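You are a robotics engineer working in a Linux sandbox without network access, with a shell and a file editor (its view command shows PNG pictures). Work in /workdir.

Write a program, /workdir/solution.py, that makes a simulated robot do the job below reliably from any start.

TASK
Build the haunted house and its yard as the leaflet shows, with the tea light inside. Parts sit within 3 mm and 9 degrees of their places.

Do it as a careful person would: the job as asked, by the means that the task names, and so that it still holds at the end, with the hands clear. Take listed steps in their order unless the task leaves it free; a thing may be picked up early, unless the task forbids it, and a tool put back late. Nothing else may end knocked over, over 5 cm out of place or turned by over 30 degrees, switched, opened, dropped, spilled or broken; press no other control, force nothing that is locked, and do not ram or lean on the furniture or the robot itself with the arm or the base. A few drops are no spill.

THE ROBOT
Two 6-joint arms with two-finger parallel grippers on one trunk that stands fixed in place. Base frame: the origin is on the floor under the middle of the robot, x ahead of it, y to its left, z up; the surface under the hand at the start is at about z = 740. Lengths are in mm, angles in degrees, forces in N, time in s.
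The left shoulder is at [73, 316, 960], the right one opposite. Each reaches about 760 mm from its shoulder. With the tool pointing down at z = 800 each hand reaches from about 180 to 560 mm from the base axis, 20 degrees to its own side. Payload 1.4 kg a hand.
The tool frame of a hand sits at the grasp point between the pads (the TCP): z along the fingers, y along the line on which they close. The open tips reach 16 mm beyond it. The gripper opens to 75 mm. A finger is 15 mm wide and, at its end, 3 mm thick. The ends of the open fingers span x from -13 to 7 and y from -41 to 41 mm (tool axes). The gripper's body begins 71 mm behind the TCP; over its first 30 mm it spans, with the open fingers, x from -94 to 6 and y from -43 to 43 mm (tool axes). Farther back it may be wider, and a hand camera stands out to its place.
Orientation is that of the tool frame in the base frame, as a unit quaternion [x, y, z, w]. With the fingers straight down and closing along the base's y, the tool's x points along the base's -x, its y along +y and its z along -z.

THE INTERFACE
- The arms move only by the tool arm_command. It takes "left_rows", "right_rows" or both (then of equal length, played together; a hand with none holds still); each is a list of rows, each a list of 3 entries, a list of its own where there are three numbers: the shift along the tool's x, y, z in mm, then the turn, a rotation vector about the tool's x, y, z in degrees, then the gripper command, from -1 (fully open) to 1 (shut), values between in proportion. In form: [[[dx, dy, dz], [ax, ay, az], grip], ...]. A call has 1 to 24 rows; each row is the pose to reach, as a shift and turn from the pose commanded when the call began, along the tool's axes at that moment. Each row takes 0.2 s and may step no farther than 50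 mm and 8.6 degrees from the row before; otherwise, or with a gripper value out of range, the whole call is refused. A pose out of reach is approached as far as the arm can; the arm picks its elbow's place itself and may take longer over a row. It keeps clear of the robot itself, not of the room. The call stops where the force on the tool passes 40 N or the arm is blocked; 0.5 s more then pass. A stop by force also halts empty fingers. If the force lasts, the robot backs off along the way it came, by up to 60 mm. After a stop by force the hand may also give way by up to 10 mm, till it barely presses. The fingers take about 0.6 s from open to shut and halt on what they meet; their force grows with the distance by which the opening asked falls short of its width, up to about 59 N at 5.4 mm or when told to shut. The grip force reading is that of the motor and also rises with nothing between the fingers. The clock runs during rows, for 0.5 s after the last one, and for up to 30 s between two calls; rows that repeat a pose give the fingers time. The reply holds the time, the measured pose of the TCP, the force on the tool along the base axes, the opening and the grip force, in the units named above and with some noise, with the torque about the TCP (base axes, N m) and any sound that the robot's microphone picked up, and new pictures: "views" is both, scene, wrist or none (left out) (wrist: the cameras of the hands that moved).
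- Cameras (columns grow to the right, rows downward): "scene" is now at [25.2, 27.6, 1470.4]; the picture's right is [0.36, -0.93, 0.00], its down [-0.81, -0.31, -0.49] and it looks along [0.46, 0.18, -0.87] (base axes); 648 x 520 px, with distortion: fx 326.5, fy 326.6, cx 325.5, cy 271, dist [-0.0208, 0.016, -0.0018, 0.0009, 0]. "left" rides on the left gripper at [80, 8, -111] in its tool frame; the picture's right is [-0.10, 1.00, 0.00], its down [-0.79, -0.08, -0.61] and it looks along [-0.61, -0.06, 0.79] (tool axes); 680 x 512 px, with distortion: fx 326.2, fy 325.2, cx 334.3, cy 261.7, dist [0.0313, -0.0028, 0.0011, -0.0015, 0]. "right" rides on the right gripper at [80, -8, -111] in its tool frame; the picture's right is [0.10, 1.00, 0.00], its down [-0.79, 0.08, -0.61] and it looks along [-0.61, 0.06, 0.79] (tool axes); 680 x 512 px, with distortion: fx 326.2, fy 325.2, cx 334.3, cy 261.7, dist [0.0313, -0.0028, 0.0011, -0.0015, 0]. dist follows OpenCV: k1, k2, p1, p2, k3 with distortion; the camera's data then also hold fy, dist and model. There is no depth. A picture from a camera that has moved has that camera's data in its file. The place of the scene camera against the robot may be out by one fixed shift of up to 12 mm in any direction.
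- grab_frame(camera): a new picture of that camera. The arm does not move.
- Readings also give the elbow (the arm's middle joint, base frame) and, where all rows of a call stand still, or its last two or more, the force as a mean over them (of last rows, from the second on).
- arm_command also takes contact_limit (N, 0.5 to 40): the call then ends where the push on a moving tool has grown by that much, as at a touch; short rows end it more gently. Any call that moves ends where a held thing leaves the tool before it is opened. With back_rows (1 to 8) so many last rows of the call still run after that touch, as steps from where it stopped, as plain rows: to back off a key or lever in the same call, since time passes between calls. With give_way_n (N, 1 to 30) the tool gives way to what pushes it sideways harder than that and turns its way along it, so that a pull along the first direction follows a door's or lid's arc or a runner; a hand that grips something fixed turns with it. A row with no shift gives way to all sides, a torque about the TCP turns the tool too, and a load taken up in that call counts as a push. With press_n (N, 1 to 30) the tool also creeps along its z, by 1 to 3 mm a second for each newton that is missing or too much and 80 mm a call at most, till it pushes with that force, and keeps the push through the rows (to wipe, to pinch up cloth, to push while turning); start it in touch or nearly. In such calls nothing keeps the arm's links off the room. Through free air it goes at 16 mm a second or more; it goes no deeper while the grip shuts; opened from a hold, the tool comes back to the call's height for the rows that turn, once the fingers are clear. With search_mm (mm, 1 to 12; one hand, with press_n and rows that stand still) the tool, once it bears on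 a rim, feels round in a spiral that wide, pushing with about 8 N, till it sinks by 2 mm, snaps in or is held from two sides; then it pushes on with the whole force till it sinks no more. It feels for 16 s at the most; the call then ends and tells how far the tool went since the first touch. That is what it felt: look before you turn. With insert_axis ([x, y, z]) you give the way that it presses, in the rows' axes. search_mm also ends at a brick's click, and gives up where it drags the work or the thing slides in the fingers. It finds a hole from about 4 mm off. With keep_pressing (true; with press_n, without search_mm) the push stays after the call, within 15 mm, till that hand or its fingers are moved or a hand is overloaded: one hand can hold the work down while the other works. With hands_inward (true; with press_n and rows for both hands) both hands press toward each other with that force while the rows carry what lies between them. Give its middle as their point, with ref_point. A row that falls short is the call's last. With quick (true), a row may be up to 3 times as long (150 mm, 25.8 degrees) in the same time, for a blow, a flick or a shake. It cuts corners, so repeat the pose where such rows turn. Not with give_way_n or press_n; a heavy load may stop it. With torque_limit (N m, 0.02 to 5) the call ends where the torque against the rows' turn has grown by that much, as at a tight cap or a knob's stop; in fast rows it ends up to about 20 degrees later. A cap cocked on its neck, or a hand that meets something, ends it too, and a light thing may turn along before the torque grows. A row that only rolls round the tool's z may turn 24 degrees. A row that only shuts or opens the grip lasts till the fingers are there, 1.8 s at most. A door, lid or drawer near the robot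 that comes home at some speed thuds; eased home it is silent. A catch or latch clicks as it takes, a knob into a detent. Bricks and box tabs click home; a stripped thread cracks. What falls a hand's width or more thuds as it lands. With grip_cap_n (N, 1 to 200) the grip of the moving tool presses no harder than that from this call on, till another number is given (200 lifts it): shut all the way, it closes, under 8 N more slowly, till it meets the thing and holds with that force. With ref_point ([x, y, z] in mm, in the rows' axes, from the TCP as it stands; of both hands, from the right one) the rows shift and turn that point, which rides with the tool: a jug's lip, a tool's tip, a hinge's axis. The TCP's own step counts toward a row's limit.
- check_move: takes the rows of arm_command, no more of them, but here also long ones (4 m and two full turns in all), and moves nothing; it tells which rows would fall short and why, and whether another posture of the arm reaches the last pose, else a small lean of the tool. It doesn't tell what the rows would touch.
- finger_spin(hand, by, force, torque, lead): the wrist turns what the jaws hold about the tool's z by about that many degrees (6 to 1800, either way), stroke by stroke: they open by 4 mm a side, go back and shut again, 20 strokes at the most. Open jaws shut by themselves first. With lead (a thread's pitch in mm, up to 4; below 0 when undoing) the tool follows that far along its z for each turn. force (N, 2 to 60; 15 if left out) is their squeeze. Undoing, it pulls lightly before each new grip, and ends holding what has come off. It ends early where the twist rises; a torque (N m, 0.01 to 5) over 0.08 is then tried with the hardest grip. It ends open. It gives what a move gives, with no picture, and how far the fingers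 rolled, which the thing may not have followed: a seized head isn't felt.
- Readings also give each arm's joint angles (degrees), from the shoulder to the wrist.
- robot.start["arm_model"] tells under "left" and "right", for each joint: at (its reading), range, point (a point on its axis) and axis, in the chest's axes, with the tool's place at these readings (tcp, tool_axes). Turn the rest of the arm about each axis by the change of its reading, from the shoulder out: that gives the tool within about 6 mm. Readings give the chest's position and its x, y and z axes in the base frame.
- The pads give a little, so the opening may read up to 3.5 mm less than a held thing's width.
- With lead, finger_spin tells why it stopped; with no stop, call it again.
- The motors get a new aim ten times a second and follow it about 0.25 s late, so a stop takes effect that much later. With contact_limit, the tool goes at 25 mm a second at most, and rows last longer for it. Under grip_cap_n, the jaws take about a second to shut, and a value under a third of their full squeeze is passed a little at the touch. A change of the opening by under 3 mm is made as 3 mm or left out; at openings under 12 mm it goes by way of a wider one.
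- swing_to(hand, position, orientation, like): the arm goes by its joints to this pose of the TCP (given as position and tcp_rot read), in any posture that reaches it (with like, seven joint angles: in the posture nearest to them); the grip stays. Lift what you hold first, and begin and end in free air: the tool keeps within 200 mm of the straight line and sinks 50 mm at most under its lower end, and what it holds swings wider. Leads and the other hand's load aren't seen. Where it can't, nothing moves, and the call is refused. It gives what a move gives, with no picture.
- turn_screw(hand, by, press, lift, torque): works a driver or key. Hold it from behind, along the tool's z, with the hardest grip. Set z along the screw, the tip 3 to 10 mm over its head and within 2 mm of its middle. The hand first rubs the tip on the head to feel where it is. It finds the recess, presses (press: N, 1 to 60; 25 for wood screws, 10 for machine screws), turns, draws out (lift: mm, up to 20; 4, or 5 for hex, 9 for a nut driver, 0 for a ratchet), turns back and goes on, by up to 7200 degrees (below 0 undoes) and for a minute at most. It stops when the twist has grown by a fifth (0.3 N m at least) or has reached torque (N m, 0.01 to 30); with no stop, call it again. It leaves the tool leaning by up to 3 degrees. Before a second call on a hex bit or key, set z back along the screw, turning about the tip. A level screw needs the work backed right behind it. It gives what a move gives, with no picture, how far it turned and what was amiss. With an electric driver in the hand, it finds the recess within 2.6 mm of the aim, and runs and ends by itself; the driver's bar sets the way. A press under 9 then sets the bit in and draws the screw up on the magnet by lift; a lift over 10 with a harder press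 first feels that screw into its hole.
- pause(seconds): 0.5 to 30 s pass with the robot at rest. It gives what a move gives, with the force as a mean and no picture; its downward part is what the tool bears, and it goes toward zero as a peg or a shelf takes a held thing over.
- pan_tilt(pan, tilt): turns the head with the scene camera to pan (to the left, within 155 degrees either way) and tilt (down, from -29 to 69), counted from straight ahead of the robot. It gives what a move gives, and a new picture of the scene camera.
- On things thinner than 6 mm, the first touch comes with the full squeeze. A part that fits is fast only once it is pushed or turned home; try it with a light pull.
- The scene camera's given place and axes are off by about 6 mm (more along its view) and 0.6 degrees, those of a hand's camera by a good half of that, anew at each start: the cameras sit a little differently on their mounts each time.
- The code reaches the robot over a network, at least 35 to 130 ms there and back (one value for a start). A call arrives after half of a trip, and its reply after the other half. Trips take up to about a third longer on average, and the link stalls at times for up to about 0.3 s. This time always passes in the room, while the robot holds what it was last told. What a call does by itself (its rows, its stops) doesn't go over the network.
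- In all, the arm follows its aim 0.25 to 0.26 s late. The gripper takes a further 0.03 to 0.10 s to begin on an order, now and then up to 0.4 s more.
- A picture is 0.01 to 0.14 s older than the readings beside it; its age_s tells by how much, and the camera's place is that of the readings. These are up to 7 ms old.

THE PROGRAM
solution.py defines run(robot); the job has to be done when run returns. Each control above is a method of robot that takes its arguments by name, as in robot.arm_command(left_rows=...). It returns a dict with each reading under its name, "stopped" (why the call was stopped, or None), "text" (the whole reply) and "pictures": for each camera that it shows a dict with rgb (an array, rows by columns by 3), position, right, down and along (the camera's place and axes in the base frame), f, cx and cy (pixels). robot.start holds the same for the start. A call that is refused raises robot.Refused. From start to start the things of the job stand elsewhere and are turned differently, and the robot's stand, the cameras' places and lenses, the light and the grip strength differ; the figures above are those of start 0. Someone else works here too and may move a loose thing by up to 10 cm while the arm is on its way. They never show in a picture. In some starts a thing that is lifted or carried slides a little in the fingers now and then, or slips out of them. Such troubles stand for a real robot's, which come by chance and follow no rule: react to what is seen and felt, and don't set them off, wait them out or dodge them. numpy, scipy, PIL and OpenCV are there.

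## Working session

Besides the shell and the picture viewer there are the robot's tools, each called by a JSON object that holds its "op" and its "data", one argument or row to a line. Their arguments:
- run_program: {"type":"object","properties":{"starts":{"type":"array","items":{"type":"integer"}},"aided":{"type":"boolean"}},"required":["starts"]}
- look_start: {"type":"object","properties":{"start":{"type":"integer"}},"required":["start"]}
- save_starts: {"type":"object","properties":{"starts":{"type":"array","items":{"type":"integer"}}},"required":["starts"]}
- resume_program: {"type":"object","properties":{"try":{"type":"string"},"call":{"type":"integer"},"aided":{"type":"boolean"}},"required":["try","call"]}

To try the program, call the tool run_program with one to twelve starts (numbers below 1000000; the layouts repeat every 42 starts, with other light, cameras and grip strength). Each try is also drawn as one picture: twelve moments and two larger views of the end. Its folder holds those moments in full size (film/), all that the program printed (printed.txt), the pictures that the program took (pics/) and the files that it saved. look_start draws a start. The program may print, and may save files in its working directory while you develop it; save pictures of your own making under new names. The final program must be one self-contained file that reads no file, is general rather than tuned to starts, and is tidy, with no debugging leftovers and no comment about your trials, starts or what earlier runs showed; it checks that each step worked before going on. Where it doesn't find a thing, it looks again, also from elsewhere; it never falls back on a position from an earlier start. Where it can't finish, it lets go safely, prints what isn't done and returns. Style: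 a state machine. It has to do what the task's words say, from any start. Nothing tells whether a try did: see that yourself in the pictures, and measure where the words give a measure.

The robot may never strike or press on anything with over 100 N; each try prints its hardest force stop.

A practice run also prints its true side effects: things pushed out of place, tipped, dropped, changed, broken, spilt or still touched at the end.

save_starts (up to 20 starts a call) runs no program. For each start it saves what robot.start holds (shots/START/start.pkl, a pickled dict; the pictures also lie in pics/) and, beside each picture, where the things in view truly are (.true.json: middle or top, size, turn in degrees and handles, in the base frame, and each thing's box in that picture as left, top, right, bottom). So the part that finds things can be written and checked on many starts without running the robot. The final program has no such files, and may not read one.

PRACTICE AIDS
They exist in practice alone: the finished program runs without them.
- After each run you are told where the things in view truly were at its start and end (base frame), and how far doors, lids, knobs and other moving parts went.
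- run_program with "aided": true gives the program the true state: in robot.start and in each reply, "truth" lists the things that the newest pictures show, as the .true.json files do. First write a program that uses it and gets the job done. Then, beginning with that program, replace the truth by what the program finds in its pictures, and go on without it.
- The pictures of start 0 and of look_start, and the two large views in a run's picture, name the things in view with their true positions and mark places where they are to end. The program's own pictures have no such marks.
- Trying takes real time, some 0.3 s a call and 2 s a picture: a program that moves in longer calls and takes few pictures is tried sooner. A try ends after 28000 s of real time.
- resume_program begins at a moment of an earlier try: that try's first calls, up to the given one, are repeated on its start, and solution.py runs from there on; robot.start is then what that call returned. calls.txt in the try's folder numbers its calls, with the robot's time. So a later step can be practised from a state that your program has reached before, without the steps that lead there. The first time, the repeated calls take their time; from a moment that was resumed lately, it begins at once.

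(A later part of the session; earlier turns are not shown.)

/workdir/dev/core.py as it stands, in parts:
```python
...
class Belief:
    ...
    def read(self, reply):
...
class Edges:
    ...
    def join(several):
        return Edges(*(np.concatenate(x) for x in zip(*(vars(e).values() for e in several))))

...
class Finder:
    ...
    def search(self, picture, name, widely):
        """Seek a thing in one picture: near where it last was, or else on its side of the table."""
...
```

```bash
cd /workdir/dev; ./lg 037_start510 101 143 -g "GLANCE|offset|gable: " | cut -c1-170 | tail -22; ./lg 037_start510 143 205 -mlf | grep -v "wall: ok\|base: ok" | cut -c1-160 | head -90
```

```text
220#125 l window gable: ok sh 0.62 am 94 su 3 d [-0.5 -0.2 -0.1 -0.1 -0.0 -0.2]
220#125 GLANCE lower window gable aim [0.0 -0.0] read [1.4 0.5 -35.8] seen [0.1 0.3 -35.4] state [0.1 0.3 34.6 0.2 -0.3 0.1]
223#127 (r window gable: sh 0.80 am 183 su 8 d [-1.6 0.2 -0.1 0.0 0.2 0.2])
223#127 r window gable: ok sh 0.80 am 183 su 8 d [-1.6 0.2 -0.1 0.0 0.2 0.2]
223#128 (l window gable: sh 0.61 am 93 su 0 d [-0.0 -0.1 -0.0 -0.0 -0.0 -0.0])
223#128 l window gable: ok sh 0.61 am 93 su 0 d [-0.0 -0.1 -0.0 -0.0 -0.0 -0.0]
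230#135 (r window gable: sh 0.77 am 130 su 1 d [-0.3 -0.1 0.6 -0.0 0.2 0.2])
230#135 r window gable: ok sh 0.77 am 130 su 1 d [-0.3 -0.1 0.6 -0.0 0.2 0.2]
230#135 (l window gable: sh 0.58 am 83 su 2 d [-0.6 -0.2 -0.1 -0.1 0.0 -0.0])
230#135 l window gable: ok sh 0.58 am 83 su 2 d [-0.6 -0.2 -0.1 -0.1 0.0 -0.0]
230#135 GLANCE lower window gable aim [0.0 -0.0] read [-0.4 0.6 -63.6] seen [-0.1 0.0 -62.5] state [-0.1 0.0 7.5 0.0 0.1 -0.1]
234#138 (r window gable: sh 0.66 am 107 su 1 d [0.0 0.2 0.6 0.1 0.2 0.4])
234#138 (r window gable: sh 0.65 am 105 su 0 d [-0.1 0.1 0.7 0.1 0.3 0.5])
234#138 r window gable: ok sh 0.66 am 107 su 1 d [0.0 0.2 0.6 0.1 0.2 0.4]
234#138 (l window gable: sh 0.68 am 88 su 2 d [-0.2 0.2 -0.0 0.1 -0.1 -0.4])
234#138 l window gable: ok sh 0.68 am 88 su 2 d [-0.2 0.2 -0.0 0.1 -0.1 -0.4]
234#138 GLANCE press_home window gable aim [0.0 -0.0] read [-2.8 1.4 -69.9] seen [0.3 0.4 -69.8] state [0.3 0.4 0.2 0.3 0.2 0.3]
240#142 (r window gable: sh 0.66 am 165 su 0 d [0.1 0.1 -0.0 -0.3 -0.0 0.3])
240#142 r window gable: ok sh 0.66 am 165 su 0 d [0.1 0.1 -0.0 -0.3 -0.0 0.3]
240#142 offset window gable [0.4 0.5]
240#142 (r window gable: sh 0.65 am 163 su 0 d [0.1 0.1 0.0 -0.2 -0.0 0.1])
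240#142 r window gable: ok sh 0.65 am 163 su 0 d [0.1 0.1 0.0 -0.2 -0.0 0.1]
240#143 strayed [] of ['left roof board', 'right roof board']
240#143 PLAN door gable cpu 43
240#143 hop door gable left grasp 14 cost 0.0 to place
240#143 PICK door gable cpu 44
249#145 l travel<gox30 lag [-2.3 1.9 -0.4] w 21.5
249#146 l left rack: ok sh 0.77 am 663 su 3 d [-1.2 -0.3 0.1 0.0 0.2 -0.1]
249#146 l door gable: ok sh 0.82 am 208 su 1 d [0.3 0.2 0.0 0.2 0.1 0.0]
251#147 l slide<take_holdx7 lag [-1.0 1.1 -4.3] w 21.5
251#148 l left rack: ok sh 0.74 am 596 su 1 d [-0.2 0.2 -0.1 0.0 0.1 0.0]
251#148 l door gable: ok sh 0.69 am 197 su 1 d [0.2 -0.1 0.0 -0.1 0.0 0.0]
253#149 l jaws<take_holdx2 lag [-0.8 0.8 -3.8] w 3.0
255#150 l slide<risex5 lag [1.1 0.7 4.5] w 3.0
255#150 drawn door gable True
255#150 CARRY door gable cpu 45
259#151 r travel<parkx15 lag [-0.1 -1.1 3.6] w 47.7
262#152 l travel<gox14 lag [-0.3 0.3 -1.0] w 3.0
262#152 FIT door gable cpu 45
267#153 r travel<post_watcherx18 lag [1.5 1.9 0.9] w 47.7
267#154 r door gable: ok sh 0.76 am 240 su 1 d [1.0 -0.3 0.6 -0.1 0.1 -0.2]
267#155 l door gable: ok sh 0.56 am 118 su 18 d [0.4 -1.7 0.5 -0.8 -0.2 -0.6]
269#156 l slide<hoverx2 lag [0.8 1.1 2.8] w 3.0 state [1.5 -1.2 73.0 -0.2 -0.2 -0.4]
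270#157 l slide<settlex2 lag [-0.1 0.8 -0.4] w 3.0 state [0.4 -0.4 74.6 -0.4 -0.1 -0.3]
272#158 l slide<lowerx3 lag [0.1 1.4 2.0] w 3.0 state [1.0 0.2 65.5 -0.1 -0.3 0.1]
273#159 l slide<lowerx3 lag [-1.1 1.2 -2.3] w 3.0 state [1.1 0.4 55.2 -0.1 -0.1 0.1]
274#160 l slide<lowerx3 lag [-0.5 0.4 1.4] w 3.0 state [0.9 0.4 45.0 -0.1 -0.3 0.1]
275#161 l slide<lowerx3 lag [-0.7 0.7 -3.9] w 3.0 state [0.9 -0.6 36.1 -0.2 -0.2 0.0]
276#162 l slide<lowerx3 lag [-0.9 1.1 -12.2] w 3.0 state [1.2 0.2 35.5 0.1 -0.4 0.1]
276#164 r door gable: ok sh 0.79 am 180 su 1 d [-0.3 1.1 -0.1 0.7 -0.1 0.3]
276#164 l door gable: NO sh 0.49 am 94 su 6 d [0.2 -1.3 0.2 -0.6 -0.1 -0.6]
276#164 GLANCE lower door gable aim [0.0 -0.0] read [1.1 0.6 -34.5] seen [0.8 1.6 -34.6] state [0.8 1.6 35.4 0.8 -0.5 0.4]
278#165 l slide<hoverx2 lag [1.2 -0.3 1.2] w 3.0 state [0.3 -1.3 37.3 -0.1 -0.1 -0.3]
278#166 r door gable: ok sh 0.76 am 165 su 2 d [-0.2 0.6 -0.3 0.1 -0.0 -0.0]
278#167 l door gable: ok sh 0.79 am 94 su 2 d [-0.0 -0.0 -0.0 0.1 0.0 -0.0]
280#168 l slide<hoverx2 lag [-0.4 1.0 -0.5] w 3.0 state [1.2 -0.7 37.0 -0.1 0.1 -0.2]
281#169 l slide<settlex2 lag [0.0 1.9 3.1] w 3.0 state [1.2 -0.0 37.3 0.0 -0.1 -0.2]
282#170 l slide<settlex2 lag [0.1 1.4 2.2] w 3.0 state [1.4 0.9 40.1 0.1 -0.1 -0.0]
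283#171 l slide<settlex2 lag [-0.2 0.9 0.6] w 3.0 state [0.9 0.5 39.0 -0.1 -0.1 -0.1]
285#172 l slide<lowerx3 lag [-0.4 2.0 -2.9] w 3.0 state [0.8 -0.7 29.1 -0.3 -0.1 0.0]
286#173 l slide<lowerx3 lag [-0.1 1.4 -3.1] w 3.0 state [0.7 -1.1 19.4 -0.3 -0.1 0.0]
287#174 l slide<lowerx3 lag [-0.7 1.2 -2.9] w 3.0 state [0.4 -0.8 9.5 -0.5 -0.1 0.0]
288#175 l slide<lowerx3 lag [-1.1 1.3 -11.0] w 3.0 state [0.4 -0.8 7.7 -0.5 -0.1 0.1]
288#177 r door gable: ok sh 0.78 am 158 su 0 d [0.3 -0.0 0.0 -0.0 -0.1 -0.0]
288#177 l door gable: ok sh 0.85 am 99 su 2 d [-0.3 0.6 -0.1 0.4 0.2 -0.0]
288#177 GLANCE lower door gable aim [0.0 -0.0] read [0.4 -0.9 -62.2] seen [0.5 -1.0 -61.8] state [0.5 -1.0 8.2 -0.3 -0.1 -0.1]
292#178 l follow<wigglex13 lag [-1.7 1.5 -7.9] w 3.0 state [0.8 -1.6 8.1 -0.3 -0.1 0.3]
294#179 l slide<lowerx3 lag [-0.0 1.7 -12.5] w 3.0 state [0.4 -0.9 7.9 -0.3 0.0 -0.1]
294#181 r door gable: ok sh 0.70 am 150 su 0 d [0.0 0.0 0.2 0.0 -0.0 0.0]
294#181 l door gable: ok sh 0.83 am 96 su 3 d [-0.4 0.7 -0.1 0.5 0.2 -0.0]
294#181 GLANCE lower door gable aim [0.0 -0.0] read [0.7 -1.0 -62.1] seen [0.3 -0.8 -61.8] state [0.3 -0.8 8.2 0.0 -0.0 -0.1]
300#182 l follow<sweepx20 lag [-2.9 1.0 -10.6] w 3.0 state [0.7 -1.7 7.7 -0.3 -0.1 -0.0]
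301#183 l slide<lowerx3 lag [0.4 1.9 -12.8] w 3.0 state [0.1 -0.7 7.8 -0.0 -0.1 -0.1]
301#185 r door gable: ok sh 0.68 am 147 su 0 d [0.0 0.3 -0.2 0.1 -0.1 -0.1]
301#185 l door gable: ok sh 0.80 am 94 su 2 d [-0.4 0.7 -0.1 0.4 0.2 0.1]
301#185 GLANCE lower door gable aim [0.0 -0.0] read [0.1 -0.5 -62.2] seen [0.3 -0.6 -61.9] state [0.3 -0.6 8.1 0.2 -0.2 -0.1]
305#186 l follow<wigglex13 lag [-2.6 1.0 -8.3] w 3.0 state [0.3 -0.8 8.6 -0.3 0.1 0.4]
307#187 l slide<lowerx3 lag [-1.0 1.4 -12.0] w 3.0 state [0.2 -0.3 7.8 -0.4 0.2 -0.1]
307#189 r door gable: ok sh 0.71 am 152 su 0 d [-0.0 -0.3 0.1 -0.1 -0.1 -0.2]
307#189 l door gable: ok sh 0.82 am 95 su 3 d [-0.3 0.6 -0.1 0.5 0.2 -0.0]
307#189 GLANCE lower door gable aim [0.0 -0.0] read [0.1 -0.3 -62.2] seen [0.3 -1.2 -61.7] state [0.3 -1.2 8.3 -0.2 0.2 -0.4]
312#190 l follow<sweepx20 lag [-2.6 1.9 -10.7] w 3.0 state [0.8 -1.4 7.8 -0.1 -0.0 -0.2]
314#191 l slide<lowerx3 lag [-0.4 1.6 -12.5] w 3.0 state [0.8 -0.9 7.5 -0.1 -0.0 -0.1]
314#193 r door gable: ok sh 0.75 am 160 su 0 d [-0.2 0.0 -0.1 0.1 -0.0 0.1]
314#193 l door gable: ok sh 0.53 am 106 su 1 d [-0.2 -0.3 0.1 -0.2 0.0 -0.3]
314#193 GLANCE lower door gable aim [0.0 -0.0] read [1.4 -0.1 -62.5] seen [0.5 -1.5 -61.7] state [0.5 -1.5 8.3 -0.6 -0.3 -0.4]
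318#194 l follow<wigglex13 lag [-2.7 2.0 -8.0] w 3.0 state [2.5 -0.9 8.0 -0.2 -0.3 0.0]
319#195 l slide<lowerx3 lag [-0.3 2.5 -12.9] w 3.0 state [1.4 0.4 8.1 0.3 -0.2 -0.3]
319#197 r door gable: ok sh 0.75 am 160 su 0 d [-0.0 -0.1 0.0 -0.0 -0.1 -0.1]
319#197 l door gable: ok sh 0.79 am 92 su 3 d [-0.3 0.7 -0.1 0.5 0.2 -0.0]
319#197 GLANCE lower door gable aim [0.0 -0.0] read [0.9 -0.2 -61.9] seen [0.5 -0.6 -61.8] state [0.5 -0.6 8.2 0.3 -0.3 -0.3]
325#198 l follow<sweepx20 lag [-2.5 2.4 -10.3] w 3.0 state [0.7 -1.1 7.7 -0.1 -0.0 -0.1]
326#199 l slide<lowerx3 lag [-0.7 1.9 -12.8] w 3.0 state [1.2 -0.5 7.7 -0.1 -0.0 -0.2]
326#201 r door gable: ok sh 0.74 am 159 su 0 d [-0.2 -0.3 0.1 -0.1 -0.1 -0.1]
326#201 l door gable: ok sh 0.83 am 97 su 3 d [-0.2 0.7 -0.1 0.5 0.2 -0.1]
326#201 GLANCE lower door gable aim [0.0 -0.0] read [1.7 -0.1 -62.3] seen [0.3 -0.9 -61.7] state [0.3 -0.9 8.3 -0.0 0.0 -0.3]
331#202 l follow<wigglex13 lag [-2.2 2.6 -8.0] w 3.0 state [1.5 -0.5 8.2 -0.1 -0.0 0.1]
332#203 l slide<lowerx3 lag [0.0 2.7 -12.6] w 3.0 state [1.5 -0.3 8.0 0.1 -0.2 -0.2]
332#205 r door gable: ok sh 0.73 am 156 su 0 d [-0.0 0.0 -0.0 0.0 -0.2 -0.1]
332#205 l door gable: ok sh 0.81 am 94 su 2 d [-0.3 0.7 -0.1 0.5 0.3 -0.0]
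332#205 GLANCE lower door gable aim [0.0 -0.0] read [2.0 -0.2 -62.0] seen [0.2 -0.6 -61.8] state [0.2 -0.6 8.2 0.1 -0.2 -0.1]
332#205 INSERT door gable left lap manner 0 FAIL 65s
```

```bash
cd /workdir/dev; ./lg 037_start510 280 326 -mlf | grep -v "base: ok" | cut -c1-160 | head -90
```

```text
446#280 l slide<lowerx3 lag [-0.2 2.0 -12.4] w 3.0 state [0.8 -0.3 7.3 0.1 0.2 0.0]
446#282 r door gable: ok sh 0.77 am 155 su 0 d [-0.2 0.2 0.2 0.0 -0.0 -0.1]
446#282 l door gable: ok sh 0.80 am 93 su 2 d [-0.3 0.5 -0.1 0.3 0.3 0.1]
446#282 GLANCE lower door gable aim [0.0 -0.0] read [0.7 -0.3 -62.7] seen [0.5 -0.7 -61.9] state [0.5 -0.7 8.1 0.1 0.0 0.2]
446#282 INSERT door gable left lap manner 0 FAIL 52s
448#283 l slide<back_outx2 lag [1.5 -0.2 4.8] w 3.0 state [0.7 -0.5 8.4 0.0 -0.1 -0.5]
448#283 PRINT fit: the door gable does not go in
448#283 RECOVER door gable cpu 74
448#283 RELEASE door gable cpu 74
449#284 l relax<let_gox2 lag [0.2 -0.0 0.3] w 3.0
450#285 l jaws<let_gox2 lag [0.2 -0.0 0.3] w 12.9
452#286 l slide<withdrawx8 lag [0.9 -0.2 5.6] w 12.9
452#286 CHECK door gable cpu 74
452#287 r door gable: ok sh 0.77 am 175 su 8 d [-0.1 0.6 7.1 -0.3 -0.4 0.1]
452#287 offset door gable [7.2 0.5]
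452#288 l door gable: ok sh 0.82 am 129 su 2 d [-0.4 0.3 1.1 0.5 3.5 0.1]
452#288 offset door gable None
457#289 l travel<gox15 lag [0.2 -0.1 1.4] w 12.9
457#290 l door gable: ok sh 0.94 am 236 su 9 d [-0.4 0.5 7.5 0.3 0.1 0.2]
457#290 offset door gable [7.4 0.3]
461#291 r travel<parkx13 lag [-2.1 1.2 2.4] w 47.7
464#292 l travel<gox11 lag [0.6 -0.1 1.2] w 12.9
464#293 l door gable: ok sh 0.92 am 209 su 8 d [-0.2 0.7 6.8 0.2 0.6 0.1]
464#293 offset door gable [6.7 0.7]
464#293 PRINT check: the door gable does not sit in its place
464#293 RECOVER door gable cpu 76
464#293 CALIBRATE door gable cpu 76
464#293 EXAMINE door gable cpu 76
468#294 r travel<gox11 lag [0.9 0.5 -1.0] w 47.7
468#295 r right rack: ok sh 0.89 am 403 su 3 d [0.5 0.6 -0.1 0.1 -0.0 0.0]
468#295 r left roof board: ok sh 0.77 am 174 su 13 d [0.7 2.1 1.9 17.0 -1.3 0.8]
468#295 r left roof board: ok sh 0.74 am 253 su 3 d [0.1 0.5 2.4 -0.4 -0.4 -0.8]
477#296 r travel<gox6 lag [1.1 3.4 1.0] w 47.7
477#297 r left rack: ok sh 1.00 am 21 su 0 d [-0.0 0.0 0.1 0.0 0.0 -0.0]
477#297 r right rack: ok sh 0.82 am 136 su 3 d [0.3 -0.4 0.0 -0.1 0.0 -0.1]
477#297 r right roof board: ok sh 0.76 am 239 su 0 d [-0.0 0.6 1.1 0.3 -0.5 0.1]
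477#297 r right roof board: ok sh 0.75 am 237 su 1 d [-0.1 -0.0 1.5 0.2 -0.4 0.0]
477#297 PLAN door gable cpu 85
482#298 l travel<gox13 lag [-0.3 -0.2 -0.1] w 12.9
482#299 l door gable: ok sh 0.83 am 235 su 4 d [-0.2 0.3 7.3 0.3 0.0 0.0]
482#299 offset door gable [7.3 0.3]
485#300 l travel<gox7 lag [-0.1 1.3 2.4] w 12.9
485#301 l door gable: ok sh 0.87 am 299 su 5 d [-0.3 0.4 8.0 0.6 -0.1 0.3]
485#301 offset door gable [7.9 0.6]
493#303 l travel<parkx25 lag [-2.0 1.4 3.1] w 12.9
495#304 r travel<gox8 lag [1.7 1.8 4.3] w 47.7
495#305 r door gable: ok sh 0.93 am 221 su 5 d [-0.3 0.5 7.5 0.1 -0.4 0.0]
495#305 offset door gable [7.5 0.4]
495#305 hop door gable left grasp 12 cost 0.0 to place
495#305 PICK door gable cpu 90
501#306 r travel<parkx15 lag [0.9 -0.9 2.5] w 47.7
504#307 l travel<gox14 lag [1.2 -1.4 -1.0] w 21.1
504#308 l door gable: ok sh 0.80 am 178 su 3 d [-0.1 -0.4 0.6 0.1 4.5 -0.4]
507#309 l slide<take_holdx7 lag [-1.8 0.7 -1.9] w 21.1
507#310 l door gable: ok sh 0.71 am 179 su 6 d [-0.3 0.3 1.2 0.1 -0.8 0.4]
509#311 l slide<settlex2 lag [1.9 -0.6 4.1] w 21.1
510#312 l slide<settlex2 lag [2.4 0.3 4.3] w 21.1
511#313 l slide<settlex2 lag [0.8 0.9 2.1] w 21.1
512#314 l jaws<take_holdx2 lag [0.4 0.9 1.6] w 3.0
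512#314 FIT door gable cpu 91
518#315 r travel<post_watcherx21 lag [-0.1 -0.3 -1.7] w 47.7
518#316 r left wall: ok sh 0.79 am 44 su 2 d [0.6 -0.4 0.1 0.0 -0.0 -0.1]
518#316 r right wall: ok sh 0.78 am 79 su 2 d [-0.0 0.2 -0.1 0.0 0.0 -0.1]
518#316 r door gable: ok sh 0.82 am 161 su 3 d [0.8 0.4 6.8 0.1 -4.1 -0.3]
518#317 l left wall: ok sh 0.59 am 114 su 1 d [-0.1 -0.0 0.1 -0.0 -0.0 0.1]
518#317 l right wall: ok sh 0.64 am 69 su 0 d [-0.1 -0.0 0.0 -0.0 0.0 -0.0]
518#317 l door gable: ok sh 0.73 am 153 su 1 d [-0.1 0.3 -0.0 0.2 0.2 -0.0]
521#318 l slide<lowerx3 lag [1.2 0.4 -10.0] w 3.0 state [0.2 1.2 7.1 0.4 -0.1 0.1]
521#320 r door gable: ok sh 0.90 am 188 su 1 d [0.5 -1.2 0.2 -0.6 -0.3 -0.2]
521#320 l door gable: NO sh 0.45 am 94 su 6 d [0.6 -1.0 0.2 -0.4 -0.3 -0.6]
521#320 GLANCE lower door gable aim [0.0 -0.0] read [0.1 1.4 -62.9] seen [1.4 -0.7 -62.2] state [1.4 -0.7 7.8 -0.2 -0.4 -0.2]
526#321 l follow<sweepx20 lag [-4.0 3.5 -11.4] w 3.0 state [1.0 -0.3 7.6 -0.1 0.0 0.2]
528#322 l slide<lowerx3 lag [-1.0 1.0 -5.8] w 3.0 state [0.1 0.3 0.7 0.1 0.1 -0.2]
528#324 r door gable: ok sh 0.87 am 145 su 0 d [0.5 -0.5 0.1 -0.3 -0.2 -0.1]
528#324 l door gable: NO sh 0.37 am 69 su 10 d [0.9 -1.4 0.2 -0.6 -0.4 -0.8]
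528#324 GLANCE press_home door gable aim [0.0 -0.0] read [0.4 0.4 -69.3] seen [0.7 -0.7 -69.5] state [0.7 -0.7 0.5 -0.2 -0.0 -0.2]
528#324 INSERT door gable left lap manner 0 OK 10s
528#324 RELEASE door gable cpu 95
529#325 l relax<let_gox2 lag [-0.0 -0.4 0.2] w 3.0
531#326 l jaws<let_gox2 lag [0.1 -0.1 0.3] w 12.9
```

```bash
cd /workdir/dev; cat > t_gab.py <<'E'
import re,glob,collections
H=collections.Counter(); by=collections.defaultdict(lambda:[0,0])
for run in sorted(glob.glob('/workdir/runs/0[23][0-9]_*')):
    if run.split('/')[-1]<'028' or '037_start522' in run: continue
    try: L=open(run+'/log.txt').read().split('\n')
    except: continue
    seq=[]; last=None
    for l in L:
        m=re.search(r'GLANCE (\w+) (\w+) gable .* state \[(.*)\]',l)
        if m:
            st=[float(v) for v in m.group(3).split()]
            if seq and seq[-1][2] is None: seq[-1][2]=st[2]<4
            last=st
        m=re.search(r'follow<(sweep|wiggle)',l)
        if m and last and 5<last[2]<10: seq.append([m.group(1)[0],last,None]); last=None
        m=re.search(r'INSERT (.*) (left|right) (\w+) manner \S+ (OK|FAIL)',l)
        if m:
            if 'gable' in m.group(1) and m.group(3)=='lap':
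                H[len(seq)]+=1
                for i,(k,st,ok) in enumerate(seq): by[k,min(i,3)][0]+=bool(ok); by[k,min(i,3)][1]+=1
                if len(seq)>2: print(run[-12:],m.group(1),m.group(4),' '.join(f'{k}({st[0]:.1f},{st[1]:.1f})' for k,st,ok in seq))
            seq=[]; last=None
print(sorted(H.items())); print(sorted(by.items()))
E
python3 t_gab.py | cut -c1-220
```

```text
030_start374 door gable OK w(-0.2,-0.4) s(-0.0,-0.2) w(0.1,-0.2) s(-0.1,-0.3) w(-0.1,-0.2)
031_start435 window gable OK s(-0.3,-0.2) w(-0.1,0.1) s(-0.1,0.4) w(-0.0,0.3)
037_start510 door gable FAIL w(0.5,-1.0) s(0.3,-0.8) w(0.3,-0.6) s(0.3,-1.2) w(0.5,-1.5) s(0.5,-0.6) w(0.3,-0.9)
037_start510 door gable FAIL s(0.4,-0.8) w(0.5,-0.8) s(1.0,-1.3) w(0.6,-1.2) s(0.4,-1.2) w(0.5,-1.1) s(0.6,-1.2) w(0.4,-1.3)
037_start510 door gable FAIL s(0.4,-0.9) w(0.5,-1.0) s(0.4,-0.7) w(0.6,-0.8) s(0.8,-0.6) w(0.8,-0.6) s(0.4,-0.8) w(0.6,-0.6)
[(0, 40), (1, 71), (2, 7), (4, 1), (5, 1), (7, 1), (8, 2)]
[(('s', 0), [60, 66]), (('s', 1), [4, 6]), (('s', 2), [0, 3]), (('s', 3), [0, 7]), (('w', 0), [11, 17]), (('w', 1), [3, 6]), (('w', 2), [0, 2]), (('w', 3), [2, 10])]
```

```bash
cd /workdir; ls; ls dev; ls runs | tail -20; cat solution.py | head -30; wc dev/core.py dev/src/*.py
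```

```text
dev
pics
runs
shots
solution.py
start0
tmp
__pycache__
arm0.py
basefit.py
basegeo.npy
build.sh
calfit.py
core.py
dr.py
e1.py
e2.py
e3.py
ed.py
exp.py
exp_hook.py
exp_roof.py
exptab.py
f1.py
f2.py
fake.py
fence.py
fing.py
fing2.py
fing3.py
flat.py
flat2.py
flat3.py
flat4.py
flips.py
fric.py
fric2.py
fric3.py
gl.py
h_doubt.py
harness.py
hk.py
hk2.py
hooks.py
hov.py
ia.py
ins.py
jumps.py
kin.py
kinfit.py
laps.py
lay
lay.py
lg
load.py
m1.py
m10.py
m11.py
m12.py
m13.py
m14.py
m2.py
m20.py
m21.py
m22.py
m3.py
m4.py
m5.py
m6.py
m7.py
m8.py
m9.py
mont.py
mount_left.npy
mount_right.npy
o1.py
ortho.py
plan.py
pre.pkl
q4.py
q4b.py
q4c.py
q4d.py
q4e.py
q4f.py
reach.py
reach2.py
reach3.py
replay.py
runs.py
sec.py
shapes.py
show.py
smoke.py
src
src_bak_020
src_bak_021
src_bak_022
src_bak_024
src_bak_025
src_bak_026
src_bak_027
src_bak_030
src_bak_031
src_bak_035
src_bak_036
src_bak_037
steps.py
stub.py
t_cal.py
t_gab.py
t_lag.py
t_off.py
t_scene.py
t_sight.py
t_sight2.py
t_sightstat.py
t_surv.py
vis0.py
why.py
036_start460
036_start469
036_start473
036_start476
036_start480
036_start491
037_start504
037_start510
037_start512
037_start515
037_start519
037_start522
037_start527
037_start529
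037_start535
037_start538
037_start541
037_start544
038_start522
039_start522
import sys; sys.path.insert(0,'/workdir/dev')
from harness import *
def prep(J):
    A=J.arms; A.adrift={'left':False,'right':False}
    A.park('left')
    try: A.play('left',[shift(480,0,30)@A.aims['left']])
    except Trouble as e: print(e, A.adrift)
    A.park('left')
def run(robot):
    drive(robot, prep, 560, '/workdir/runs/037_start522/ck_0166.pkl')
  2740  16064 135061 dev/core.py
   178    906   6486 dev/src/10_geometry.py
   175   1262   9480 dev/src/20_models.py
    96    644   4543 dev/src/25_bodies.py
   134    948   6577 dev/src/28_kit.py
   161    867   7178 dev/src/30_belief.py
   193   1131   9976 dev/src/35_room.py
   202   1316  10283 dev/src/40_vision.py
   152    976   8744 dev/src/45_eyes.py
   158    836   7563 dev/src/50_moving.py
   342   2245  18370 dev/src/60_planning.py
   224   1385  11605 dev/src/65_finding.py
   437   2558  22962 dev/src/70_skills.py
   267    990  11273 dev/src/80_job.py
  5459  32128 270101 total
```

```bash
cd /workdir/dev; cat build.sh; cat src/70_skills.py
```

```text
#!/bin/bash
# concatenates the sources into core.py
cd /workdir/dev
python - <<'PY'
import glob,re
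parts=[open(f).read().strip('\n') for f in sorted(glob.glob('src/*.py'))]
open('core.py','w').write('\n\n\n'.join(parts)+'\n')
PY
# --------------------------------------------------------------------------
# Skills: taking hold, measuring what is held, fitting it, letting go
# --------------------------------------------------------------------------

IN_FINGERS = np.array([0.7, 0.2, 0.7, 0.3, 0.7, 0.3])  # doubt about a held piece, in the tool's axes
SLIPS = np.array([1.0, 0, 1.0, 0, 1.5, 0])  # how it may slide there
SEATED, LAID = [0.3, 0.3, 0.15, 0.6, 0.2, 0.4], [1.5, 1.5, 0.3, 0.3, 0.3, 1.5]
NUDGED = np.array([1.0, 1.0, 0, 0, 0, 0.5])
FLEX, PAD_GIVE = [0.1, 0.15, 0.2, 0.6, 0.6, 0.5], [0.5, 0.3, 0.5, 1.0, 0.7, 0.7]  # under a push, unseen by the motors
LANDING = np.array([0, -2.0])  # where a leading edge is set down: along its joint, and across it toward the far wall
SLIP_ON_SLOPE, SUNK = 2.4, -1.5  # how far it slips downhill as it lands; how deep it is once it has hooked in
SOFT_GRIP, FULL_GRIP, MOST_STALLS = 25, 200, 8


def rubbing(phase, force):
    """A sideways force that goes round a figure of eight once while the phase goes from 0 to 1."""
    return force * np.array([0.6 * math.sin(4 * math.pi * phase), math.sin(2 * math.pi * phase), 0])


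class Hand:
    """One hand at work on one thing."""

    def __init__(self, finder, side, name, grasp):
        self.finder, self.belief, self.arms, self.eyes = finder, finder.belief, finder.arms, finder.eyes
        self.side, self.name, self.grasp = side, name, grasp
        self.watched_from = []  # the directions from which the other hand has looked at the held piece

    def holds(self):
        return self.belief.things[self.name].parent == self.side

    def grips(self):
        return abs(self.belief.arms[self.side].opening + 1 - self.grasp.width) < 1.8 + 0.07 * self.grasp.width

    def check_grip(self):
        if not self.grips():
            raise Trouble(f"the {self.name} is not between the fingers")

    def tool_for(self, pose):
        """Where the tool is when the held piece is at this pose."""
        return pose @ inv(self.belief.local(self.name))

    def ways_out(self, tool, lean):
        """The ways from a grasp to free air that are in reach, each with its cost: along the fingers, then up."""
        room, opening = Room(self.belief), (1 - self.arms.grips[self.side]) * FULL_OPENING / 2
        for back, up in itertools.product((0, 18, BACK_OFF, 45, 60, 85), (0, 25, 50, 80, 110)):
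            corner = tool @ shift(z=-back) @ lean
            way = [corner, shift(z=up) @ corner]
            postures = self.belief.postures(self.side, np.array([drawn_in(self.side, pose, 3) for pose in way]))
            spare = self.belief.slack(self.side, postures).min()
            if back + up > 30 and spare > 0:
                passed = np.array(between(tool, corner, 12) + between(*way, 12))
                free = room.clearance(self.side, passed, opening, alone=True)
                merit = min(free[-1], 18) + 5 * min(free.min(), 4) + 6 * min(spare, 2.5)
                yield math.hypot(back, up) / 8 + 1.2 * up / 50 - merit, way

    def way_out(self, tool):
        """The best of them; the hand leans on its way only if the arm is at its limits."""
        for leans in ([np.eye(4)], *([turn(axis, way * angle) for axis in (0, 1) for way in (1, -1)] for angle in (4, 9))):
            ways = [way for lean in leans for way in self.ways_out(tool, lean)]
            if ways:
                return min(ways, key=lambda entry: entry[0])[1]
        raise NoRoute(f"no way to or from the {self.name}")

    @property
    def carrier(self):
        """The board that the thing stands in, or the loose thing itself."""
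        return self.belief.things[self.name].parent or self.name

    def sight(self):
        """Find the thing and its board in the hand's own picture; gives the carrier's fit."""
        picture = self.eyes.take(self.side)
        self.eyes.fingers(picture)
        if self.carrier in LOOSE:
            self.finder.boards_in(picture)
        fit = self.eyes.find(picture, self.carrier, LOOSE_MOVES if self.carrier in LOOSE else BOARD_MOVES, without=self.name)
        if fit and self.carrier != self.name:
            (self.eyes.find if self.name in LOOSE else self.eyes.find_standing)(picture, self.name)
        return fit

    def take_hold(self, lean):
        def grip():
            return self.belief.pose(self.name) @ turn(0, lean) @ self.grasp.pose

        self.arms.set_opening(self.side, jaw_gap(self.grasp, True))
        planned = grip()
        corner, start = self.way_out(planned)
        self.arms.go(self.side, start, [corner, planned])
        if not self.sight():
            raise Missing(self.carrier)
        if gap(planned, grip())[0] > 12:
            raise Trouble(f"the {self.name} has moved")
        in_line, corner, planned = grip() @ inv(planned) @ np.array([start, corner, planned])
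        with suppress(NoRoute):
            self.arms.settle(self.side, in_line, (9.0, 2.0, 9.0), tries=2)
        self.arms.slide(self.side, corner, planned)
        fit = self.sight()
        if fit is not None and fit.share < 0.25 or gap(planned, grip())[0] > 9:
            self.arms.slide(self.side, corner, start)
            raise Missing(self.carrier)
        if gap(self.belief.pose(self.side), grip())[0] < 18:
            self.arms.settle(self.side, grip(), (2.0, 0.9, 2.0))
        if gap(self.belief.pose(self.side), grip())[0] > 10:
            self.arms.slide(self.side, corner, start)
            raise Trouble(f"the hand is held up at the {self.name}")
        self.arms.jaws(self.side, 0, grip_cap_n=SOFT_GRIP if self.name == "tea light" else FULL_GRIP)
        self.check_grip()

    def attach(self):
        """The pads have centred the piece and set it square between them."""
        off = untwist(inv(self.belief.pose(self.side)) @ self.belief.pose(self.name) @ self.grasp.pose)
        self.belief.put(self.name, self.side, twist(off * (1, 0, 1, 0, 1, 0)) @ inv(self.grasp.pose), [0] * 6)
        self.belief.loosen(self.name, IN_FINGERS, self.grasp.pose)

    def board_stays(self, board):
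        fit = self.eyes.thing(self.eyes.take(self.side), board)
        return fit is None or fit.share > 0.45

    def draw_out(self, spot, depth):
        """Lift the piece straight out of its joint, rocking it if it binds. Tells whether it came; else it is put back."""
        start, piece = self.belief.pose(self.side), self.belief.pose(self.name)
        up = (self.belief.pose(spot.board) @ spot.place)[:3, 2] if spot.board else np.array([0, 0, 1.0])

        def rise(height):
            self.arms.slide(self.side, shift(*height * up) @ start, step=6)
            self.check_grip()
            return (self.belief.pose(self.side) - start)[:3, 3] @ up

        for sideways in (0, 0.8, 1.5):
            if sideways:
                self.arms.play(self.side, [self.arms.bearing(
                    self.side, shift(*part * depth * up) @ start, piece[:3, :3] @ rubbing(2 * part, sideways) + 1.5 * up,
                    piece[:3, 3]) for part in np.linspace(0, 1, 24)])
            short = depth + HOVER - rise(depth + HOVER)
            doubtful = spot.joint == "slot" and depth > 5 and short > 1.5
            if spot.joint == "flat" or short < 5.3 and (not doubtful or self.board_stays(spot.board)):
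                return True
            if rise(0) > 4.5:  # it had come out, and now stands on the board
                rise(depth + HOVER)
                return True
        return False

    def get_clear(self, spot):
        """Lift the piece off a joint, if it is still at it."""
        if spot.board:
            x, y, z = (inv(self.belief.pose(spot.board) @ spot.place) @ self.belief.pose(self.name))[:3, 3]
            if math.hypot(x, y) < 15 and z < spot.stroke + 6:
                self.draw_out(spot, spot.stroke - z)

    def set_down(self):
        """Lower the piece onto whatever is under it, and let go."""
        tools = np.array([shift(z=-depth) @ self.belief.pose(self.side) for depth in range(0, 400, 4)])
        self.arms.slide(self.side, tools[np.argmax(Room(self.belief).clearance(self.side, tools) < 2)])
        self.let_go()
        self.belief.attach(self.name, None, LAID)
        self.withdraw()

    def let_go(self):
        self.arms.relax(self.side)
        self.arms.jaws(self.side, jaw_gap(self.grasp, False), grip_cap_n=FULL_GRIP)

    def withdraw(self):
        self.arms.slide(self.side, *self.way_out(self.belief.pose(self.side)), step=12)

    def leave(self, spot, pose):
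        """Let go of the piece, which sits at a spot, and draw the hand back."""
        self.let_go()
        if spot.joint == "flat":
            pose = self.belief.pose(self.name)
            self.belief.put(self.name, None, flat(*pose[:2, 3], TOP, heading(pose)), LAID)
        else:
            self.belief.put(self.name, spot.board, pose, SEATED)
        self.withdraw()

    def drag(self, board, goal):
        """Slide a board over the table."""
        here, riders = self.belief.pose(board), Room(self.belief).lying_on(board)
        hold, pull = inv(here) @ self.belief.pose(self.side), unit(goal[:3, 3] - here[:3, 3])
        force = (2.0 if board == "base" else 4.0) * pull + (0, 0, 0.7)
        self.arms.play(self.side, [self.arms.bearing(self.side, pose @ hold, force, pose[:3, 3])
                                   for pose in [here] + between(here, goal, 10, 2.5)])
        self.let_go()
        moved = self.belief.pose(self.side) @ inv(hold)
        self.belief.put(board, None, flat(*moved[:2, 3], TOP, heading(moved)), [2.5, 2.5, 0.1, 0.05, 0.05, 1.5])
        for name in riders:
            self.belief.put(name, None, self.belief.pose(board) @ inv(here) @ self.belief.pose(name), LOOSE_MOVES)
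        self.withdraw()


class Fitting:
    """A held piece is fitted at a spot, watched by the other hand's camera."""

    def __init__(self, hand, spot, pose, manner):
        self.hand, self.spot, self.pose, self.manner = hand, spot, pose, manner
        self.belief, self.arms, self.eyes = hand.belief, hand.arms, hand.eyes
        self.side, self.name, self.watcher = hand.side, hand.name, None
        self.edge, self.draw, self.lean = hooking(spot.joint, manner) if manner else (np.zeros(3), 1, 0.0)
        self.aim = (LANDING + (SLIP_ON_SLOPE * pose[2, 0], 0)) * bool(manner)

    def seat(self):
        """Where the piece is to end; a cross-lap follows the pieces that it goes onto."""
        belief, mouth, offset = self.belief, self.pose @ shift(z=self.spot.stroke), np.zeros(3)
        for mate in self.spot.mates:
            moved = inv(mouth) @ belief.local(mate) @ inv(belief.things[mate].nominal) @ mouth
            offset[:2] += np.clip(moved[:2, 3], -2.5, 2.5) / len(self.spot.mates)
        if self.name == "bat":  # a push on the ridge's outer end would lever it up
            offset[1] += 0.8 * self.pose[1, 1]
        return belief.pose(self.spot.board) @ self.pose @ shift(*offset)

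    def state(self):
        """The piece's offsets and turns from its seat."""
        return untwist(inv(self.seat()) @ self.belief.pose(self.name))

    def tool(self, relative):
        return self.hand.tool_for(self.seat() @ relative)

    def leaning(self, along, across, height, lean=90.0):
        """The piece's pose with its leading edge so far from the joint's mouth."""
        return shift(z=self.spot.stroke) @ leaning(self.edge, np.clip(self.lean, -lean, lean), (along, across * self.draw, height))

    def leading(self, state):
        """How far the leading edge is from the joint's mouth."""
        return (apply(twist(state), [self.edge])[0] - self.edge - (0, 0, self.spot.stroke)) * (1, self.draw, 1)

    def engaged(self):
        """Whether the piece is so deep in a cross-lap that it might take its mates along if it were drawn out."""
        state = self.state()
        return self.spot.joint == "lap" and state[2] < self.spot.stroke / 2 - 3 and norm(state[:2]) < 9

    def push(self, relative, press, sideways=(0, 0, 0), point=(0, 0, 0), way=(0, 0, 0)):
        """The command that holds the piece at a pose and has it push; on a slope, it presses more downward than inward."""
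        seat = self.seat()
        force = seat[:3, :3] @ sideways - press * unit(seat[:3, 2] + (0, 0, 1))
        return self.arms.bearing(self.side, self.tool(relative), force, apply(seat @ relative, [point])[0], seat[:3, :3] @ way)

    def bear(self, across, press, pull, way):
        """The command under which the leading edge, so far across from where it is, presses and pulls on its way."""
        axes = self.seat()[:3, :3] * (1, self.draw, 1)
        move = shift(*across * axes[:, 1])
        return self.arms.bearing(self.side, move @ self.belief.pose(self.side), axes @ (0, pull, -press),
                                 apply(move @ self.belief.pose(self.name), [self.edge])[0], axes @ way)

    def arrive(self):
        self.arms.go(self.side, self.tool(self.leaning(*self.aim, HOVER)), [self.tool(np.eye(4))])
        self.hand.check_grip()

    def post_watcher(self):
        """The other hand goes where it sees the piece's face and the board from a new side, clear of all that is to come."""
        def direction(tool):
            return unit((tool @ camera_mount(other))[:3, 3] - middle)

        other, piece, seated = OTHER[self.side], self.belief.pose(self.name), self.tool(np.eye(4))
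        busy = np.array([self.belief.pose(self.side), seated, seated @ shift(z=-60), shift(z=70) @ seated])
        middle = apply(np.array([piece, self.seat()]), SKINS[kind_of(self.name)]).mean((0, 1))
        views = self.eyes.best_views(other, middle, [self.name, self.name, self.spot.board], (160, 360),
                                     facing=None if self.name in LOOSE else piece[:3, 1])
        views.sort(key=lambda view: any(direction(view) @ old > 0.96 for old in self.hand.watched_from))
        self.watcher = None
        for view in views[:8]:
            if Room(self.belief).suppose(other, view).from_other_arm(self.side, busy).min() > 10:
                try:
                    self.arms.travel(other, self.arms.posture_for(other, view))
                    self.watcher = other
                    self.hand.watched_from.append(direction(view))
                    return
                except NoRoute:
                    continue

    def look(self):
        """Pictures of the piece and its joint; tells by how many cameras the board and the piece were seen."""
        seen = Counter()
        for camera in filter(None, (self.watcher, self.side)):
            picture = self.eyes.take(camera)
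            slips = 6 * SLIPS if camera == self.watcher or self.name in ROOFS else None
            seen["board"] += bool(self.eyes.find(picture, self.spot.board, BOARD_MOVES))
            for mate in self.spot.mates:
                self.eyes.find(picture, mate)
            seen[camera] += bool(self.eyes.find(picture, self.name, slips, self.hand.grasp.pose))
        return seen

    def measure(self, from_elsewhere):
        """Make sure of where the piece sits in the fingers and where its joint is."""
        self.belief.loosen(self.name, SLIPS, self.hand.grasp.pose)
        self.belief.loosen(self.spot.board, NUDGED)
        for attempt in range(3):
            if attempt or from_elsewhere or self.watcher is None:
                self.post_watcher()
            seen = self.look()
            if seen["board"] and (seen[self.watcher] or seen[self.side] and (attempt or self.name in LOOSE)):
                return
        if not seen["board"]:
            raise Missing(self.spot.board)

    def glance(self):
        """The state as the cameras show it while the piece is pressed, and arm and pads have given a little."""
        belief, board = self.belief, self.spot.board
        pictures = [self.eyes.take(camera) for camera in (self.watcher, self.side) if camera]
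        belief.loosen(board, 0.7 * NUDGED)
        for picture in pictures[:-1]:
            self.eyes.find(picture, board, BOARD_MOVES)
        unstrained = belief.x.copy(), belief.P.copy()
        belief.loosen((self.side, "wobble"), FLEX)
        belief.loosen(self.name, PAD_GIVE, self.hand.grasp.pose)
        self.eyes.find(pictures[-1], board)
        for picture in pictures:
            self.eyes.find(picture, self.name, 6 * SLIPS if picture.camera == self.watcher else None, self.hand.grasp.pose)
        state = self.state()
        belief.x, belief.P = unstrained
        return state

    def hover(self, relative, tolerance):
        self.arms.slide(self.side, self.tool(relative))
        self.arms.settle(self.side, self.tool(relative), tolerance, self.belief.local(self.name) @ shift(*self.edge), 3)

    def follow(self, *legs):
        """Go through commands, each reached in its number of rows. They may lie beyond the arm's reach."""
        aims = [self.arms.aims[self.side]]
        for aim, rows in legs:
            aims += ramp(aims[-1], aim, rows)
        with suppress(NoRoute):
            self.arms.play(self.side, aims[1:])
        self.hand.check_grip()

    def wiggle(self, relative, press, sideways):
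        """Press, and rub round."""
        self.follow(*((self.push(relative @ turn(2, 0.9 * math.cos(6 * math.pi * phase)), press, rubbing(phase, sideways)), 1)
                      for phase in np.linspace(0, 1, 13)))

    def sweep(self, height, first):
        """Slide the piece's foot to and fro across its slot, under a light press."""
        self.follow(*((self.push(shift(0, way, height), press, (0, 1.7 * way, 0), way=(0, 3 * way, -1)), rows)
                      for way, press, rows in ((0, 1.3, 2), (first, 1.3, 5), (-first, 1.3, 9), (0, self.press, 4))))

    def land(self):
        """Set the leading edge down in the joint's mouth; gives its height. If it misses, lift it and aim off."""
        dipped = -0.6 if self.spot.joint == "slot" else SUNK
        for highest in (1.5, 1.5, 2.5, 2.5):
            self.hover(self.leaning(*self.aim, 3.5), (1.3, 1.3, 2.0))
            self.arms.slide(self.side, self.tool(self.leaning(*self.aim, -2.7)), step=2.5)
            along, across, height = self.leading(self.glance())
            landed = abs(along) < 1.45 and -3.7 < across < -0.3 and height < highest
            if landed or height < dipped and abs(along) < 2.0 and across < 1.2:
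                return height
            lag = self.leading(self.state())[:2] - self.aim
            self.aim = np.clip(self.aim - 0.75 * ((along, across) - LANDING - 0.4 * lag), LANDING - 4.5, LANDING + 4.5)
        return None

    def hook(self, height):
        """Draw the leading edge, lightly pressed, against the joint's far wall; tells whether it has caught there."""
        down, onward = (0, 0, -3), (0, 3, 1.5)
        for pull in (1.2, 2.0, 2.8):
            if height < SUNK:
                break
            before, drawn = self.leading(self.state())[2], self.bear(2.5, 1.1, pull, onward)
            self.follow((self.bear(0, 1.2, 0, down), 2), (drawn, 4), (drawn, 1), (self.bear(2.5, 2.6, pull / 2, down), 3))
            along, across, height = (0, 0, -3) if self.leading(self.state())[2] < before - 2.2 else self.leading(self.glance())
            if abs(along) > 2.7 or across > 3:
                return False
            if self.spot.joint == "slot" and across > -1.1:  # a slot is too narrow for a leaning edge to sink far
                return across < 1.5
        return height < SUNK

    def right(self):
        """Turn the piece upright about its leading edge."""
        pull = np.array([0, 1.3 * self.draw, 0])
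        self.follow((self.push(self.leaning(0, 0.3, -2.5), 2.2, pull, self.edge), 2),
                    (self.push(self.leaning(0, 0.3, -4, 3.0), 2.7, pull / 2, self.edge), 6), (self.push(np.eye(4), self.press), 4))

    def lower(self):
        """Lower the piece in short steps; where it is held up, centre it anew, or rub it in."""
        stroke, stalls = self.spot.stroke, 0
        if not self.engaged():
            self.hover(shift(z=stroke + 4), (0.9, 0.7, 2.5))
        while self.state()[2] > 1.5:
            wanted = max(self.state()[2] - 9, -2.0)
            self.arms.slide(self.side, self.tool(shift(z=wanted)), step=5)
            self.hand.check_grip()
            _, across, height = self.state()[:3]
            if height < 1.5 or height < wanted + 3.5 and abs(across) < 3.2:
                continue
            stalls, (_, across, seen) = stalls + 1, self.glance()[:3]
            if seen < 1.6 or stalls > MOST_STALLS:
                return seen < 1.6
            if self.name in GABLES and seen < TAB + 2.5 and stalls % 2:
                self.sweep(height, -math.copysign(1, across))
            elif seen < stroke - 4 and (seen < TAB + 2.5 and abs(across) < 2.5 or stalls % 3 == 0):
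                self.wiggle(shift(z=height), self.press, 0.3 * self.press + 0.35 * min(stalls, 4))
            else:
                eased = shift(z=height + np.clip(abs(across), 3, 6))
                self.hover(eased, 9.0)
                self.belief.loosen(self.spot.board, NUDGED)
                self.look()
                self.hover(eased, (0.6, 0.6, 2.5))
        return True

    @property
    def press(self):
        return 1.5 if self.name == "bat" else 2.8

    def press_home(self):
        """Rub the piece down till it is seen to be home."""
        highest, widest = {"recess": (5.5, 4.0), "flat": (3.0, 8.0)}.get(self.spot.joint, (1.6, 3.0))
        for sideways in (0.4, 0.6, 0):
            seen = self.glance()
            missed = self.manner and seen[2] > self.spot.stroke - 1 and (self.spot.joint != "slot" or norm(seen[:2]) > 1.8)
            if seen[2] < highest or not sideways or missed:
                return seen[2] < highest and norm(seen[:2]) < widest
            self.wiggle(np.eye(4), self.press, sideways * self.press)

    def insert(self):
        """Tells whether the piece went home."""
        if self.spot.joint == "flat":
            self.arms.slide(self.side, self.tool(np.eye(4)), step=5)
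            self.follow((self.push(np.eye(4), self.press), 4))
        elif self.manner:
            height = self.land()
            if height is None or not self.hook(height):
                return False
            self.right()
        elif not self.lower():
            return False
        return self.press_home()

    def back_out(self):
        """Take the piece off its joint, upright and centred so that it does not bind; tells whether it came.

        Deep in a cross-lap it is only eased.
        """
        height = self.state()[2]
        if self.engaged():
            self.arms.slide(self.side, self.tool(shift(z=height + 2)))
            return True
        if height < self.spot.stroke - 2.5:
            self.arms.slide(self.side, self.tool(shift(z=height)))
        if not self.hand.draw_out(self.spot, max(self.spot.stroke - self.state()[2], -9)):
            return False
        self.arms.slide(self.side, self.tool(self.leaning(*self.aim, HOVER)))
        return True
```

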